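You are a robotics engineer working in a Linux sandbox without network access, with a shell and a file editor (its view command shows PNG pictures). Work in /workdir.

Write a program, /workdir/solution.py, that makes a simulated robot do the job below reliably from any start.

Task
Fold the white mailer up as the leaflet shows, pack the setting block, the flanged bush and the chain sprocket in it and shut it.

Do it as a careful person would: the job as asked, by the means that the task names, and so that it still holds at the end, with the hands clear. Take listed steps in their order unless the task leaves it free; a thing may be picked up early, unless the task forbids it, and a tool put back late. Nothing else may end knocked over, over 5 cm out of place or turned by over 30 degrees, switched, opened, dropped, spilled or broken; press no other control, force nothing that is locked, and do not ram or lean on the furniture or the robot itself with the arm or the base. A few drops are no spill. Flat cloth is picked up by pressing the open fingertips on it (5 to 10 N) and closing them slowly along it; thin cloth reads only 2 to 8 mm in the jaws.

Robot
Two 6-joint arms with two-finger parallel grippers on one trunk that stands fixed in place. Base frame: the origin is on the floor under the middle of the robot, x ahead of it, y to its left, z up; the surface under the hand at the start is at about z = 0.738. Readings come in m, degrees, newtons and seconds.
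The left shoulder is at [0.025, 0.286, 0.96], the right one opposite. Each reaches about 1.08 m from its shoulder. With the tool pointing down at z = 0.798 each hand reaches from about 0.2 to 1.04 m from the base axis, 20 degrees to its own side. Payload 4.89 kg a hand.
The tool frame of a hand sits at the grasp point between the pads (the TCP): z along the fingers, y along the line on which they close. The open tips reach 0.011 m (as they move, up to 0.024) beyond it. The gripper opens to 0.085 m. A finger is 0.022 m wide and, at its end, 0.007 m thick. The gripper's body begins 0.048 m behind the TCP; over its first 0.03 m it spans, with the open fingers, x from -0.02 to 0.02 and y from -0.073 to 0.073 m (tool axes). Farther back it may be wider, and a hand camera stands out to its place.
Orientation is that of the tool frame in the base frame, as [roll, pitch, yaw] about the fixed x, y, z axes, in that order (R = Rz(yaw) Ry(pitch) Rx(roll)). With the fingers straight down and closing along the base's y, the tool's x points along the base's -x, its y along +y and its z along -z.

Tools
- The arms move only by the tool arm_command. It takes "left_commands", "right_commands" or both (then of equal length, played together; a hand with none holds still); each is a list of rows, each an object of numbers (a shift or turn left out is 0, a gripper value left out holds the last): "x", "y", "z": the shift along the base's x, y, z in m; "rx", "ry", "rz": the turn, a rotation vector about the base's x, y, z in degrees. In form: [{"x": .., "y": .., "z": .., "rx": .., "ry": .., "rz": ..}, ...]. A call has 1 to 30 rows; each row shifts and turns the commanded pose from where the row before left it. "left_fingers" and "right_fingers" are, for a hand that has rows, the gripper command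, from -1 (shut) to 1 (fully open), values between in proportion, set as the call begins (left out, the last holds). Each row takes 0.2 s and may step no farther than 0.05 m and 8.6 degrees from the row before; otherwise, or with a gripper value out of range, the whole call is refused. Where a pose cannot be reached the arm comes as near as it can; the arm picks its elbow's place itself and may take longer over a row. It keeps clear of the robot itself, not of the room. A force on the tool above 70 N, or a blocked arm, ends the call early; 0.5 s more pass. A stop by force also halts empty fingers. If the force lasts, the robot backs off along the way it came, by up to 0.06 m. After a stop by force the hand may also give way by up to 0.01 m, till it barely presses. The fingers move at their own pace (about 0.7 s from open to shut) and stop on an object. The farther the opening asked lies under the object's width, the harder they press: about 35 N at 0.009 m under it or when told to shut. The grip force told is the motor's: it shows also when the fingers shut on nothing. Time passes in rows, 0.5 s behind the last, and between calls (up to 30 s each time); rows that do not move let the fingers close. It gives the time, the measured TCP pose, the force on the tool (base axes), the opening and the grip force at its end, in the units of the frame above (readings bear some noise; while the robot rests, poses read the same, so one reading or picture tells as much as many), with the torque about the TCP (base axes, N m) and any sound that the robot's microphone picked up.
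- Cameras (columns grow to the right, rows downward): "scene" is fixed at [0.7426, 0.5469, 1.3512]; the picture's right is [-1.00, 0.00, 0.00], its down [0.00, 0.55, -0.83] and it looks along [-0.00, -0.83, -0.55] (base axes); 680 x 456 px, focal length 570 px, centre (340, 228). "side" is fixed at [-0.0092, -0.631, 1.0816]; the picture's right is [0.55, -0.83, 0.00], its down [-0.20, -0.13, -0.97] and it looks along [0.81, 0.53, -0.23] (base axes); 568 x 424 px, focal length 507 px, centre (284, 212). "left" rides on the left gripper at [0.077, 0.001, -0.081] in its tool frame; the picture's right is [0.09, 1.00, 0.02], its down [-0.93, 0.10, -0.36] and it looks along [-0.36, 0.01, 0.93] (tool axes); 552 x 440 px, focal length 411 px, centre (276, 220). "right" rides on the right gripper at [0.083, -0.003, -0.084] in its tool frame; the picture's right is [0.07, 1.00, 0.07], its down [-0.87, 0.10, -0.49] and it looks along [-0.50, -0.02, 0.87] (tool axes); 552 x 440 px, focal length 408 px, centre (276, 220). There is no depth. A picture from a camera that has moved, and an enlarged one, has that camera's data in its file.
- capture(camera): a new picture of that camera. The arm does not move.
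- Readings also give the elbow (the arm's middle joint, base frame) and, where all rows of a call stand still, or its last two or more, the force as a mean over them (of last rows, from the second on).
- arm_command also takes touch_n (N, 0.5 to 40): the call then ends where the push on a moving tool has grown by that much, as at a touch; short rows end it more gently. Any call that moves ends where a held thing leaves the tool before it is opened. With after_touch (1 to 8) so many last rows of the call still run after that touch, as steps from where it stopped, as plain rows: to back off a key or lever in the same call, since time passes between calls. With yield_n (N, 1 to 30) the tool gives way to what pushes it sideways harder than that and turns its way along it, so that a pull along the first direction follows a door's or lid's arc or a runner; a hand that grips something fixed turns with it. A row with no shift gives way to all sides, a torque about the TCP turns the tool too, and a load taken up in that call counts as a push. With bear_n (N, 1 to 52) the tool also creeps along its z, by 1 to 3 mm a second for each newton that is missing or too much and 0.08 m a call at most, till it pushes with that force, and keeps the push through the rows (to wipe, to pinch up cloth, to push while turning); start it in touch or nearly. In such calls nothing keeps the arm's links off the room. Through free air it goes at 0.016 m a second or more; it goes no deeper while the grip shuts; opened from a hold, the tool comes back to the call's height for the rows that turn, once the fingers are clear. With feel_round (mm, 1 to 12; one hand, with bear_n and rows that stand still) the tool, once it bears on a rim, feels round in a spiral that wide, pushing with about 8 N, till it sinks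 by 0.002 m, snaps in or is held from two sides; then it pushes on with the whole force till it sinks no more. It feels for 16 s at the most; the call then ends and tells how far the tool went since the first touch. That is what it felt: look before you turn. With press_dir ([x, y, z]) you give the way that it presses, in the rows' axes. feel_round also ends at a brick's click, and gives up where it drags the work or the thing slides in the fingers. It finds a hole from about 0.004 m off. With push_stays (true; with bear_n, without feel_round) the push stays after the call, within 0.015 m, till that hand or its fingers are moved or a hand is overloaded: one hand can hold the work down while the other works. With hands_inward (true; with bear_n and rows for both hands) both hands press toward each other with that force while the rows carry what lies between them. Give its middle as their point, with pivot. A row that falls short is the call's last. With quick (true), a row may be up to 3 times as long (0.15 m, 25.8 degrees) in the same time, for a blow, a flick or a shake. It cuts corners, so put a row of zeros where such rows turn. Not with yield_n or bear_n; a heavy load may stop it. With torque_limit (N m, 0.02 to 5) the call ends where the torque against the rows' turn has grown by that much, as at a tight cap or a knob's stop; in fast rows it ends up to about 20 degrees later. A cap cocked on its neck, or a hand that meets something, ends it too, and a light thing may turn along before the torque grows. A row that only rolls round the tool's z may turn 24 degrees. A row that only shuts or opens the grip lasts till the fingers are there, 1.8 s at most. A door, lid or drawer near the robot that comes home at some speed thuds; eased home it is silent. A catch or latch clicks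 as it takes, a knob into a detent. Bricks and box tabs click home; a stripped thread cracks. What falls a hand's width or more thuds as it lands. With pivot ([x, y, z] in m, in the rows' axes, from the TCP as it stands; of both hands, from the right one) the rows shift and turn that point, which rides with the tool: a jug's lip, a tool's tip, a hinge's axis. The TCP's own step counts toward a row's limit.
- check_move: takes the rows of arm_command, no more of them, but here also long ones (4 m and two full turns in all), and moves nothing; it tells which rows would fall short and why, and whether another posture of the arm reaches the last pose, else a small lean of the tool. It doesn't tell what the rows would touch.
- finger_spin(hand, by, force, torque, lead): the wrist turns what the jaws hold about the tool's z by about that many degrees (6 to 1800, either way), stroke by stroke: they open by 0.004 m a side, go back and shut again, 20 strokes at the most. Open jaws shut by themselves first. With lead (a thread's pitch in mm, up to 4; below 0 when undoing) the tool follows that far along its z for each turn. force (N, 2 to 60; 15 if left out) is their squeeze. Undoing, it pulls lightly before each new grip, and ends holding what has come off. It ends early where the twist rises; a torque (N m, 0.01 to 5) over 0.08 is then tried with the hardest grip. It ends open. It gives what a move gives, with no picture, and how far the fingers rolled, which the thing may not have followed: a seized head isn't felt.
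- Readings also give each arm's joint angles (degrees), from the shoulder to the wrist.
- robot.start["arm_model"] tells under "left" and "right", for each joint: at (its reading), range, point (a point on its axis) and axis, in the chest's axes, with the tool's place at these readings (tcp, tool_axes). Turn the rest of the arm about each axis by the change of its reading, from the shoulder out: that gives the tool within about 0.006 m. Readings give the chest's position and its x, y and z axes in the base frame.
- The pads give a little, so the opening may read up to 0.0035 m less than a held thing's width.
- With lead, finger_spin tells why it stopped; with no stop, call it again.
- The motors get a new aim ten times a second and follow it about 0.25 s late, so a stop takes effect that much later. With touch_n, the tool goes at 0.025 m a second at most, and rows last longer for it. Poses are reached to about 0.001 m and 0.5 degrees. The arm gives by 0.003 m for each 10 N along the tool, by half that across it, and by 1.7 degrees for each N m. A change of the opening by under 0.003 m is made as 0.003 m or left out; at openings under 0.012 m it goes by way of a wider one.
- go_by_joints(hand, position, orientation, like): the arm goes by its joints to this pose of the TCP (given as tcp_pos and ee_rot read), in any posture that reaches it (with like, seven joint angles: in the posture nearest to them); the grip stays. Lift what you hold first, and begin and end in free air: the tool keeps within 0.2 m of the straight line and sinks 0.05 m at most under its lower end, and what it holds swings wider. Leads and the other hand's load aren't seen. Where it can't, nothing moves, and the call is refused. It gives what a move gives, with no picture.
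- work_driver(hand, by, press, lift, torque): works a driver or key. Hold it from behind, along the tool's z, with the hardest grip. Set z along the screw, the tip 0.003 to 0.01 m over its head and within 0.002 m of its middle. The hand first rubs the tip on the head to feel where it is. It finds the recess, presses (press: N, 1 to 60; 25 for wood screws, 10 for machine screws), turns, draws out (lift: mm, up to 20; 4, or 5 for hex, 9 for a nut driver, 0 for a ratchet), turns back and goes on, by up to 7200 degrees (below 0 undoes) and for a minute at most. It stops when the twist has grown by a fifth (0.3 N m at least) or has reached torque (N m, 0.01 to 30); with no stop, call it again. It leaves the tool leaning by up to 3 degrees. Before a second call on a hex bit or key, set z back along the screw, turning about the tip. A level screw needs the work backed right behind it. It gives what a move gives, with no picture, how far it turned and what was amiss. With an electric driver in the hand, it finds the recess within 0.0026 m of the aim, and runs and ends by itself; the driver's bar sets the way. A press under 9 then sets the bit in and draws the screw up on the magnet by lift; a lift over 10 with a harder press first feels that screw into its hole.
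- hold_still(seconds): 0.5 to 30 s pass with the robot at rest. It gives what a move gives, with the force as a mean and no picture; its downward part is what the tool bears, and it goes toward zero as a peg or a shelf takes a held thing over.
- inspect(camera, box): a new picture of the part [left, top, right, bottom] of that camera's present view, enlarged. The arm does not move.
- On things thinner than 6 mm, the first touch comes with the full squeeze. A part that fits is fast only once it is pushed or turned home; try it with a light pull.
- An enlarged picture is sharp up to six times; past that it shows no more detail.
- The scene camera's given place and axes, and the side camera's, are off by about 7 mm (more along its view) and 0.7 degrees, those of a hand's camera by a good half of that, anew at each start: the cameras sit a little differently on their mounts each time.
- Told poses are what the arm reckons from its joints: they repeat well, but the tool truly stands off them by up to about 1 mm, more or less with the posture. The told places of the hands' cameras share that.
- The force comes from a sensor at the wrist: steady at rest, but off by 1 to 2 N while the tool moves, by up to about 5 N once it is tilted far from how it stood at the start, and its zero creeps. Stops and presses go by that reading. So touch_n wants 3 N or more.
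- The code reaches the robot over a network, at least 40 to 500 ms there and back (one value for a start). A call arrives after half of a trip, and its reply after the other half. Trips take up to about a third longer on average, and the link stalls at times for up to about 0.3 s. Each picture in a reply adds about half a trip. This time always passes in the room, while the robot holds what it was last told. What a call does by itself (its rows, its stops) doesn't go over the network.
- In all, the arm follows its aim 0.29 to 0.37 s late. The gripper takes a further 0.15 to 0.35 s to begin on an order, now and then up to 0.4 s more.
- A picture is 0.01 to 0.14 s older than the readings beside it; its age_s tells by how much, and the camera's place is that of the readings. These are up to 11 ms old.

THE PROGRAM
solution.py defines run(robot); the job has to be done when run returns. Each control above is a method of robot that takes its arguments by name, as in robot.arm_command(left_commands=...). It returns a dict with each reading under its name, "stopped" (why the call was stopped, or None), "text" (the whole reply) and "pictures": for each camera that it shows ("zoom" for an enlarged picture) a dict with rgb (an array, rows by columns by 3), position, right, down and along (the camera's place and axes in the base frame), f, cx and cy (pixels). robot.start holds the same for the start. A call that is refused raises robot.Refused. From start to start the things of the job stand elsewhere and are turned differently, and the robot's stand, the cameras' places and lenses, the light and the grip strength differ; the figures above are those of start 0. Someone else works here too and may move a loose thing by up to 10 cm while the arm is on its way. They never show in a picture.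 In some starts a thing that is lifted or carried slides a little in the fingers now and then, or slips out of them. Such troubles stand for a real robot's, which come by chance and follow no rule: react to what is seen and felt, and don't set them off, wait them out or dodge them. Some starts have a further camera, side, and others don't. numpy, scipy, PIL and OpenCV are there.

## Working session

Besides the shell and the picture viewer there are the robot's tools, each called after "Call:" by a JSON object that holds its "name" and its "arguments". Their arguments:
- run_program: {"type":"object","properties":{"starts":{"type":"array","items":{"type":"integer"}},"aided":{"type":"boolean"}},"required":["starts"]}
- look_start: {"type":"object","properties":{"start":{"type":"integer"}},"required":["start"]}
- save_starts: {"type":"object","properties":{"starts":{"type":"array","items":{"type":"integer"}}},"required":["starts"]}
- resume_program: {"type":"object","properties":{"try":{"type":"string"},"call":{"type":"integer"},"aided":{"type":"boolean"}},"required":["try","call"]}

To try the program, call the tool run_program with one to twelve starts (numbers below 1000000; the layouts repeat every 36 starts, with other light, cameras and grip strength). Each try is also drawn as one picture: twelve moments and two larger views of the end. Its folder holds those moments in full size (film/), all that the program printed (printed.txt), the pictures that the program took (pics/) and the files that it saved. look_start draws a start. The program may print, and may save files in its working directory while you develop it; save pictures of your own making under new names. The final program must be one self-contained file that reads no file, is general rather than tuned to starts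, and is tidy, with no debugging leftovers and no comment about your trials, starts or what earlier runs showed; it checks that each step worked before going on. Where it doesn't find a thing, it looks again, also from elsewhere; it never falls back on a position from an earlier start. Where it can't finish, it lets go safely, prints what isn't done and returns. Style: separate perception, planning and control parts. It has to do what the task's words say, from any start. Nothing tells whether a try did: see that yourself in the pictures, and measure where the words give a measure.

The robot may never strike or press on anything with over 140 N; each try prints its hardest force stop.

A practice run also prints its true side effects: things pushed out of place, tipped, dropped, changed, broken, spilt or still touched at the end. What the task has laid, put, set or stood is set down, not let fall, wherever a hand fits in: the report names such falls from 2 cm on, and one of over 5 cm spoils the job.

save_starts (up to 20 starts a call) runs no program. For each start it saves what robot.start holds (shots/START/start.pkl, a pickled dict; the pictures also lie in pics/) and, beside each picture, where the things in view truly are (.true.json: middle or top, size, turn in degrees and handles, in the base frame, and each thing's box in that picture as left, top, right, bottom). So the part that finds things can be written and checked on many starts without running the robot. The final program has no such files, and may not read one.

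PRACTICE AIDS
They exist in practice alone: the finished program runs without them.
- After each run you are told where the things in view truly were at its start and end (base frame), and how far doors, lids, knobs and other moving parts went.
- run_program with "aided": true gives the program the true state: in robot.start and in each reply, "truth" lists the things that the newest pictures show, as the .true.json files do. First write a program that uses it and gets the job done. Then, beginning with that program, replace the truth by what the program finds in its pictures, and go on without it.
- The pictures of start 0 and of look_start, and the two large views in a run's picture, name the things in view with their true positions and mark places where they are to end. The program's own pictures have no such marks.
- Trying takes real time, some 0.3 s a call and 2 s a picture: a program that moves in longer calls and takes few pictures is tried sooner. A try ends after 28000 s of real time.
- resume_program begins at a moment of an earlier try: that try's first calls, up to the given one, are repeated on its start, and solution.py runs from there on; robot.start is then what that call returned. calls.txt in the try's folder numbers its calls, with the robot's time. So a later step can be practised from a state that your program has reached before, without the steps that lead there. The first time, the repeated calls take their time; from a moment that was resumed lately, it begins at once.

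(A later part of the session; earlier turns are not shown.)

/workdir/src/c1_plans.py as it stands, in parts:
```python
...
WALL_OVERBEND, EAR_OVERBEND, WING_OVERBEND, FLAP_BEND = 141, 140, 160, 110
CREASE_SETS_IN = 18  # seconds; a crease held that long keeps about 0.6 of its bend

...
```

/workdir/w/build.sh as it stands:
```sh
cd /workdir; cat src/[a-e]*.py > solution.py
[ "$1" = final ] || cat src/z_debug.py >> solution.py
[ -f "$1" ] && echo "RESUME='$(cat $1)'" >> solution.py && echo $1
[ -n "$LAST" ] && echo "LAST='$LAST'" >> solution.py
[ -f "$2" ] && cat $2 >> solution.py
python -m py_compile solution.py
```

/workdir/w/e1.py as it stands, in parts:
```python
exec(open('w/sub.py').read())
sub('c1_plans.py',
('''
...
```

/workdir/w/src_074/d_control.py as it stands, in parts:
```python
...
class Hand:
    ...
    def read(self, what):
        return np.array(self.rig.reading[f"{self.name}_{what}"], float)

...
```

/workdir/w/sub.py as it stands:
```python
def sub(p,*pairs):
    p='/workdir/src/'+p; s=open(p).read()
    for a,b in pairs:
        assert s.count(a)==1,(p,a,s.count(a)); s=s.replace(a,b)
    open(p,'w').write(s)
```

```bash
cd /workdir; grep -v '^SEE' runs/075_start455/log.txt | sed -n 8,60p | cut -c1-170; grep -n -i 'spike\|passed its' -r runs/070_start423/* 2>/dev/null | head -3; ls runs/070_start423; sed -n 225,300p runs/070_start423/calls.txt | grep -i stop
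```

```text
PART #2 chain sprocket True [650.4 376.1 739. ] 0 1.0
   351 736.0 approach l [-361.3   25.7   51.6] e[0.  0.8 0.2] F[ 0.2 -1.1  0.1] w52.5
PART #3 chain sprocket True [649.9 376.1 739. ] 0 1.0
   353 737.5 approach l [-360.3   30.8   32.3] e[-0.7 -0.2 -0.3] F[-0.1 -0.6 -0.5] w52.5
   354 739.4 take touch_n l [-357.9   38.7    8.9] e[-0.5 -0.6 -0.3] F[ 0.6 -0.9 -0.2] w52.5
   355 741.7 take l [-357.9   38.6    8.9] e[-0.5 -0.7 -0.3] F[ 0.8 -0.7  0. ] w28.5
   356 742.7 carry_in l [-358.1   38.6   38.3] e[-0.7 -0.7 -0.8] F[-0.1 -0.7 -1.8] w28.5
   357 744.9 carry_in l [-214.6    1.3   39.5] e[0.4 0.1 0.2] F[-0.2 -0.8 -1.1] w28.5
   358 746.9 carry_in l [-75.2   1.2  77.9] e[-42.6 -20.1  10.7] F[ 0.  -0.8 -0.4] w0.0 !! stopped in row 6 (left hand): the held thing left the tool; the commanded pose 
   359 748.1 lose l [-75.2   1.4 117.8] e[-0.   0.1  0.1] F[ 0.  -0.3 -0.8] w0.0
   360 749.9 look_for l [-75.5   1.  238.6] e[-0.3 -0.4 -0.4] F[ 0.6 -0.8 -0.8] w0.0
   361 752.1 look_for l [-95.3 -14.9 239.5] e[0.4 0.7 0.5] F[ 0.3 -0.6  0.1] w0.0
   362 753.6 look_for l [-95.9 -16.2 194.2] e[-0.1 -0.7 -0.1] F[-0.1 -0.2  0.6] w0.0
PART #4 chain sprocket True [658.9 152.4 739. ] 0 1.08
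   364 756.1 observe l [-134.4  -90.   191. ] e[-0.4 -0.3  0.7] F[ 0.3 -0.8 -0.6] w0.0
   366 759.4 observe l [-151.5   -2.5  176.5] e[ 0.2  0.2 -0.4] F[ 0.3 -0.9 -0.1] w0.0
   368 761.4 take l [-151.2   -2.5  239. ] e[0.2 0.1 0. ] F[ 0.7 -1.  -0.3] w0.0
   369 763.6 take l [-164.9  -18.9  239.2] e[-0.4  0.1  0.2] F[ 0.5 -0.8 -0.5] w54.4
   370 765.5 take l [-164.3  -19.4  112. ] e[ 0.1 -0.5 -0. ] F[ 0.4 -1.   0. ] w54.4
PART #7 chain sprocket True [657.9 152.9 739. ] 0 1.04
   372 767.2 approach l [-148.4   -5.    50.8] e[-0.2  0.6 -0.4] F[ 0.3 -0.7 -0.1] w54.4
PART #8 chain sprocket True [657.4 153.4 739. ] 0 1.04
   374 768.7 approach l [-143.4   -1.9   32.5] e[ 0.1 -0.3  0. ] F[ 0.  -0.5 -0.2] w54.4
   375 770.6 take touch_n l [-136.7    3.     9.4] e[ 0.3 -0.8  0.3] F[ 0.  -1.  -0.4] w54.4
   376 772.9 take l [-136.7    3.     9.5] e[ 0.3 -0.8  0.4] F[-0.  -0.7 -0.3] w28.8
   377 773.9 carry_in l [-136.7    3.1   38.6] e[ 0.3 -0.7 -0.4] F[ 0.5 -0.7 -1.5] w28.8
   378 776.5 carry_in l [-214.9    5.4   39.5] e[0.1 0.7 0.5] F[ 1.1 -0.6 -1.1] w28.8
   379 777.8 carry_in l [-214.7    1.3   39.2] e[0.3 0.1 0.1] F[ 0.1 -0.8 -1.4] w28.8
   380 780.2 carry_in l [-33.3  20.8  67.3] e[-0.3 -0.5  0.3] F[-0.  -0.1 -1.6] w28.8
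   381 781.4 set_down l [-33.1  20.9  36.2] e[-0.1 -0.4  0.2] F[ 0.3 -0.8 -0.8] w28.8
   382 782.5 set_down l [-33.7  20.9  35.6] e[-0.7 -0.4 -0.4] F[ 0.3 -0.5 -0.9] w28.8
   383 785.2 set_down touch_n l [-33.4  21.6  12.1] e[-0.4  0.3  3. ] F[ 0.3 -0.8  0.3] w28.8 !! stopped in row 9 (left hand): the force on the tool changed by as much as
   384 787.3 set_down l [-33.4  21.6  12.1] e[ 0. -0.  0.] F[-0.  -0.6  0.3] w35.8
   385 789.6 set_down l [-32.9  21.   80.3] e[ 0.1 -0.3  0.5] F[ 0.9 -0.9 -0.8] w35.8
   386 790.9 carry_in l [-33.4  -9.  120.4] e[-0.4 -0.3  1.3] F[ 0.4 -1.1 -0.5] w35.8
   387 793.4 look_into_box l [ -8.5 -24.  196. ] e[ 1.3  0.3 -1.4] F[ 0.  -0.8  0.1] w0.0
PART #9 chain sprocket True [696.4  55.4 739. ] 0 1.04
   389 796.4 observe l [-134.6  -89.8  190.7] e[-0.6 -0.   0.4] F[ 0.5 -1.4 -0.7] w0.0
   391 799.7 observe l [-151.6   -3.1  176.8] e[ 0.1 -0.3 -0.1] F[ 0.6 -0.7  0.2] w0.0
   393 801.7 take l [-150.3   -2.9  238.6] e[-0.5  0.  -0.4] F[ 1.  -0.6  0.3] w0.0
   394 805.1 take l [-363.4  103.9  239.4] e[0.3 0.6 0.4] F[ 0.6 -1.   0.2] w49.6
   395 807.0 take l [-363.6  102.9  111.8] e[ 0.2 -0.3 -0.6] F[ 0.2 -0.7  0.5] w49.6
PART #12 flanged bush True [750.1 394.3 739. ] 0 0.96
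   397 808.8 approach l [-357.9  125.9   51.8] e[0.3 0.6 0.2] F[ 0.  -0.9  0. ] w49.6
PART #13 flanged bush True [750.1 394.3 739. ] 0 0.96
   399 810.5 approach l [-356.8  131.1   33.1] e[-0.1 -0.7  0.2] F[ 0.  -0.8  0.6] w49.6
   400 812.3 take touch_n l [-355.1  139.8    9.8] e[-0.2 -0.3  0.3] F[ 0.6 -1.3 -0.1] w49.6
   401 813.9 take l [-355.2  139.9    9.9] e[-0.3 -0.3  0.4] F[ 0.9 -1.4  0.1] w27.5
   402 815.0 carry_in l [-354.9  140.    39.5] e[-0.1 -0.2  0.1] F[ 0.7 -1.5 -1.5] w27.5
   403 817.2 carry_in l [-215.1    5.6   39.5] e[-0.1 -0.5  0. ] F[-0.2 -0.3 -1. ] w27.5
   404 820.2 carry_in l [30.  25.5 67.8] e[-0.1 -0.6  0.3] F[-0.1 -1.2 -1.4] w27.5
   405 821.5 set_down l [29.9 25.8 36.5] e[-0.1 -0.3  0.1] F[ 0.  -0.9 -0.1] w27.5
   406 822.5 set_down l [29.9 25.9 36.6] e[-0.1 -0.2  0.2] F[-0.  -1.1 -0.2] w27.5
runs/070_start423/solution.py:1237:            if wary or "passed its limit" not in why:
calls.txt
film
film.png
pics
printed.txt
solution.py
```

```bash
cd /workdir; (python w/t12.py runs/074_start455/state_pack_341.txt 2 > w/t12.out 2>&1 &) ; cat > solution.py <<'E'
import numpy as np
def run(robot):
    rng=np.random.default_rng(1)
    for op in (0,7,0,7):
        robot.arm_command(left_commands=[{}],left_fingers=20/42.5-1)
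        r=robot.arm_command(left_commands=[{}],left_fingers=op/42.5-1)
        home=np.array(r['left_tcp_pos']) if 'home' not in dir() else home
        out=[]
        for k in range(14):
            P=np.vstack([r['left_tcp_pos'],home+rng.uniform(-1,1,(30,3))*(.0005,.0005,.0018)])
            if k and not r['stopped']: P[0]=last
            last=P[-1]
            r=robot.arm_command(left_commands=[dict(zip('xyz',map(float,d))) for d in np.diff(P,axis=0)])
            if r['stopped']: out.append(r['stopped'][:90])
        print(op,r['left_gripper_width'],r['left_grip_force'],r['left_force'],out)
        if not r['stopped']: robot.arm_command(left_commands=[dict(zip('xyz',map(float,home-last)))])
    raise SystemExit('test only')
E
```

```text
(no output)
```

Call:
{"name": "resume_program", "arguments": {"try": "074_start464", "call": 287}}

```text
start 464: the program crashed; ended at 1082 s after 68 calls; force stops 1, the hardest at 70 N; side effects: spares box right front ear is still touched; spares box right back ear is still touched; spares box left side is still touched; spares box left inner is still touched; picture: runs/076_start464/film.png
truly, at the start (base frame, m): white mailer middle [0.756, 0.122, 0.747], turned -114.0 degrees; setting block middle [0.786, 0.423, 0.756], turned 156.0 degrees; white mailer inside top [0.76, 0.12, 0.749], turned -114.0 degrees; flanged bush middle [0.912, -0.095, 0.756], turned 121.0 degrees; chain sprocket middle [0.676, 0.319, 0.756], turned 37.0 degrees; white mailer right inner wall middle [0.691, -0.027, 0.747], turned to 0.0 degrees (shut 90.0, open 0.0); white mailer right wall top middle [0.701, -0.003, 0.747], turned to -0.0 degrees (shut 90.0, open 0.0); white mailer left front ear middle [0.729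, 0.245, 0.747], turned to -0.0 degrees (shut 90.0, open 0.0); white mailer right front ear middle [0.647, 0.058, 0.747], turned to -0.0 degrees (shut 90.0, open 0.0); white mailer right outer wall middle [0.713, 0.023, 0.747], turned to -0.0 degrees (shut 90.0, open 0.0); white mailer left inner wall middle [0.822, 0.271, 0.747], turned to 0.0 degrees (shut 90.0, open 0.0); white mailer left wall top middle [0.811, 0.246, 0.747], turned to -0.0 degrees (shut 90.0, open 0.0); white mailer right back ear middle [0.783, -0.002, 0.747], turned to 0.0 degrees (shut 90.0, open 0.0); white mailer left outer wall middle [0.8, 0.221, 0.747], turned to -0.0 degrees (shut 90.0, open 0.0); white mailer front wall middle [0.687, 0.152, 0.747], turned to 0.0 degrees (shut 90.0, open 0.0); white mailer right lid wing middle [0.859, -0.021, 0.747], turned to 0.0 degrees (shut 90.0, open 0.0)
truly, at the end (base frame, m): white mailer middle [0.64, 0.002, 0.749], turned -80.0 degrees; setting block middle [0.786, 0.423, 0.756], turned 156.0 degrees; white mailer inside top [0.644, 0.003, 0.75], turned -80.0 degrees; flanged bush middle [0.935, -0.17, 0.756], turned 122.0 degrees; chain sprocket middle [0.657, 0.391, 0.756], turned 37.0 degrees; white mailer left wall top middle [0.626, 0.08, 0.798], turned to 80.7 degrees (shut 90.0, open 0.0); white mailer left inner wall middle [0.626, 0.077, 0.774], turned to 99.8 degrees (shut 90.0, open 0.0); white mailer left outer wall middle [0.625, 0.084, 0.773], turned to 90.3 degrees (shut 90.0, open 0.0); white mailer right front ear middle [0.624, -0.082, 0.773], turned to 91.1 degrees (shut 90.0, open 0.0); white mailer left front ear middle [0.596, 0.075, 0.772], turned to 89.7 degrees (shut 90.0, open 0.0); white mailer right outer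 wall middle [0.659, -0.104, 0.75], turned to 0.9 degrees (shut 90.0, open 0.0); white mailer right back ear middle [0.684, -0.071, 0.774], turned to 91.2 degrees (shut 90.0, open 0.0); white mailer left back ear middle [0.656, 0.086, 0.773], turned to 89.7 degrees (shut 90.0, open 0.0); white mailer right wall top middle [0.664, -0.132, 0.751], turned to 0.6 degrees (shut 90.0, open 0.0); white mailer right inner wall middle [0.669, -0.158, 0.752], turned to 0.2 degrees (shut 90.0, open 0.0); white mailer front wall middle [0.588, -0.007, 0.773], turned to 87.9 degrees (shut 90.0, open 0.0)
truly, parts that move: white mailer right inner wall turns from 90 (shut) to 0 (open) degrees: 0 at the start, 0 to 0.3 on the way, 0.2 at the end; white mailer right wall top turns from 90 (shut) to 0 (open) degrees: -0 at the start, -0 to 0.7 on the way, 0.6 at the end; white mailer left front ear turns from 90 (shut) to 0 (open) degrees: -0 at the start, -2.7 to 166.1 on the way, 89.7 at the end; white mailer right front ear turns from 90 (shut) to 0 (open) degrees: -0 at the start, -5.8 to 166.5 on the way, 91.1 at the end; white mailer right outer wall turns from 90 (shut) to 0 (open) degrees: -0 at the start, -0.6 to 1.2 on the way, 0.9 at the end; white mailer left inner wall turns from 90 (shut) to 0 (open) degrees: 0 at the start, 0 to 109.7 on the way, 99.8 at the end; white mailer left wall top turns from 90 (shut) to 0 (open) degrees: -0 at the start, -0.1 to 98.3 on the way, 80.7 at the end; white mailer right back ear turns from 90 (shut) to 0 (open) degrees: 0 at the start, -1.2 to 172 on the way, 91.2 at the end
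0 0.0092 32.6 [0.0, 0.0, 1.2] ['stopped in row 4 (left hand): the force on the tool passed its limit at 70 N (the readings']
7 0.0097 8.1 [0.2, -0.1, 2.5] []
0 0.0097 33.0 [-0.6, 0.0, 0.2] []
7 0.0097 7.2 [0.2, 2.1, 0.3] []
test only
```

```bash
cd /workdir; sh w/build.sh; cat runs/07[24]*/log.txt runs/06[01]*/log.txt | grep ' seat_tab ' | grep -E 'w(8|9|10|11)\.' | python -c "
import sys,re,numpy as np
F=[];W=[]
for l in sys.stdin:
    F.append([float(x) for x in re.search(r'F\[(.*?)\]',l).group(1).split()]); W.append(float(re.search(r' w([\d.]+)',l).group(1)))
F=np.array(F); print(len(F),np.percentile(F[:,2],[50,75,90,95,99,100]),np.percentile(W,[0,5,50,95,100]))"; sleep 100; cat w/t12.out
```

```text
1135 [15.3  24.35 30.   32.53 34.9  36.6 ] [ 9.1  9.1  9.5  9.7 10.8]
[('chain sprocket', array([-358.7,   38.9,    0. ])), ('flanged bush', array([-358.2,  137.9,    0. ])), ('setting block', array([264.2, 200.7,   0. ]))]
setting block 0
          -190      -160      -135      -120      -108       -60         0        60       108       120       135       160       190
 -50    Dl3:35   Pl20:50   Pl35:39   Pl35:24    nopark                                  Pr3:11   Pr35:24   Pr35:39   Pr20:56    Dr3:35
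 -20    Dl3:35   Pl20:46   Pl35:34   Pl50:26   Pl50:14                                 Pr50:14   Pr50:26   Pr35:35   Pr20:46    Dr3:35
  10   Pl20:60   Pl35:40        --        --        --                                      --        --        --   Pr35:40   Pr20:61
  40   Pl20:59   Pl35:43   Pl35:24        --        --                                      --        --   Pr35:24   Pr35:43   Pr20:59
  75   Pl20:59   Pl35:40        --        --        --        --        --        --        --        --        --   Pr35:40   Pr20:59
 100   Pl20:63   Pl35:40        --        --        --        --        --        --        --        --        --   Pr35:40   Pr20:63
 130    Dl3:33    Dl3:25   Pl35:37   Pl50:33   Pl50:23        --        --        --   Pr50:23   Pr50:33   Pr35:37    Dr3:25    Dr3:33
 170    Dl3:33    Dl3:27    Pl3:46    Pl3:45    Pl3:45    Pl3:45    nopark    nopark    Pr3:45    Pr3:45    Pr3:46    Dr3:27    Dr3:33
setting block 45
          -190      -160      -135      -120      -108       -60         0        60       108       120       135       160       190
 -50    Dl3:43    Dl3:14    Pl3:21    Pl3:11    Pl3:10                                   Dr3:8    Dr3:14    Dr3:21    Dr3:36    Dr3:60
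 -20    Dl3:33   Pl20:34   Pl35:15        --        --                                      --        --    Pr20:8    Dr3:19    Dr3:47
  10   Pl20:50   Pl35:40   Pl35:15        --        --                                      --        --    Pr35:9   Pr35:34    Dr3:33
  40   Pl20:48   Pl35:33   Pl35:15        --        --                                      --        --    Pr35:9   Pr50:35    Dr3:26
  75   Pl35:45        --        --        --        --        --        --        --        --        --        --        --   Pr35:39
 100   Pl35:43   Pl50:22        --        --        --        --        --        --        --        --        --        --   Pr50:43
 130   Pl35:48   Pl50:25        --        --        --        --        --        --        --        --        --   Pr50:17    Dr3:33
 170    Pl3:66    Pl3:50    Pl3:47    Pl3:47    Pl3:45    Pl3:25    Pr3:22    Pr3:25    Dr3:33    Dr3:33    Dr3:33    Dr3:33    Dr3:33
setting block 90
          -190      -160      -135      -120      -108       -60         0        60       108       120       135       160       190
 -50    Dl3:65    Dl3:42    Dl3:29   Pl50:27    Pl3:11                                  Pr3:11   Pr50:27    Dr3:29    Dr3:42    Dr3:65
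 -20    Dl3:52    Dl3:31   Pl20:23   Pl35:18        --                                      --   Pr35:18   Pr20:23    Dr3:31    Dr3:52
  10    Dl3:32   Pl50:41   Pl50:18        --        --                                      --        --   Pr50:18   Pr50:41    Dr3:32
  40    Dl3:27   Pl35:47   Pl35:29   Pl50:25   Pl50:15                                 Pr50:15   Pr50:25   Pr35:29   Pr35:47    Dr3:27
  75    Dl3:26   Pl50:43   Pl35:22        --        --        --        --        --        --        --   Pr35:22   Pr50:43    Dr3:26
 100    Dl3:31   Pl50:41   Pl50:18        --        --        --        --        --        --        --   Pr50:18   Pr50:41    Dr3:31
 130    Dl3:33    Dl3:26   Pl20:25   Pl50:28   Pl50:20        --        --        --   Pr50:20   Pr50:28   Pr20:25    Dr3:26    Dr3:33
 170    Dl3:33    Dl3:33    Dl3:33    Dl3:33    Dl3:33    Dl3:33    nopark    Dr3:33    Dr3:33    Dr3:33    Dr3:33    Dr3:33    Dr3:33
```

```bash
cd /workdir; python - <<'E'
exec(open('w/sub.py').read())
sub('c1_plans.py',('''CREASE_SETS_IN = 18  # seconds; a crease held that long keeps about 0.6 of its bend''','''CREASE_SETS_IN = 18  # seconds for which a crease is held, so that it springs back less'''))
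E
python w/t8.py | tail -20; sh w/build.sh final; awk 'length>100' solution.py; python -m pyflakes solution.py 2>&1 | head; grep -nE 'open\(|pickle|truth|print\(' solution.py; wc -l solution.py; cp solution.py w/solution_077.py
```

```text
0 580 1 -1 0
0 630 -1 1 0
0 580 15 -1 0
0 630 -15 1 0
0 580 -1 1 0
0 630 15 -1 0
0 580 -15 1 0
0 630 1 -1 0
python3.13: No module named pyflakes
442:def match_print(views, frame, folds):
518:        folds["lid"], lined_up = match_print(views, frame, folds)
2043:        print("The mailer is folded, packed and shut.")
2045:        print(f"Stopped: {trouble}. Not done: {'; '.join(name for name, _ in todo)}.")
2050:                print(f"The {hand.name} hand could not draw back: {further}.")
2050 solution.py
```

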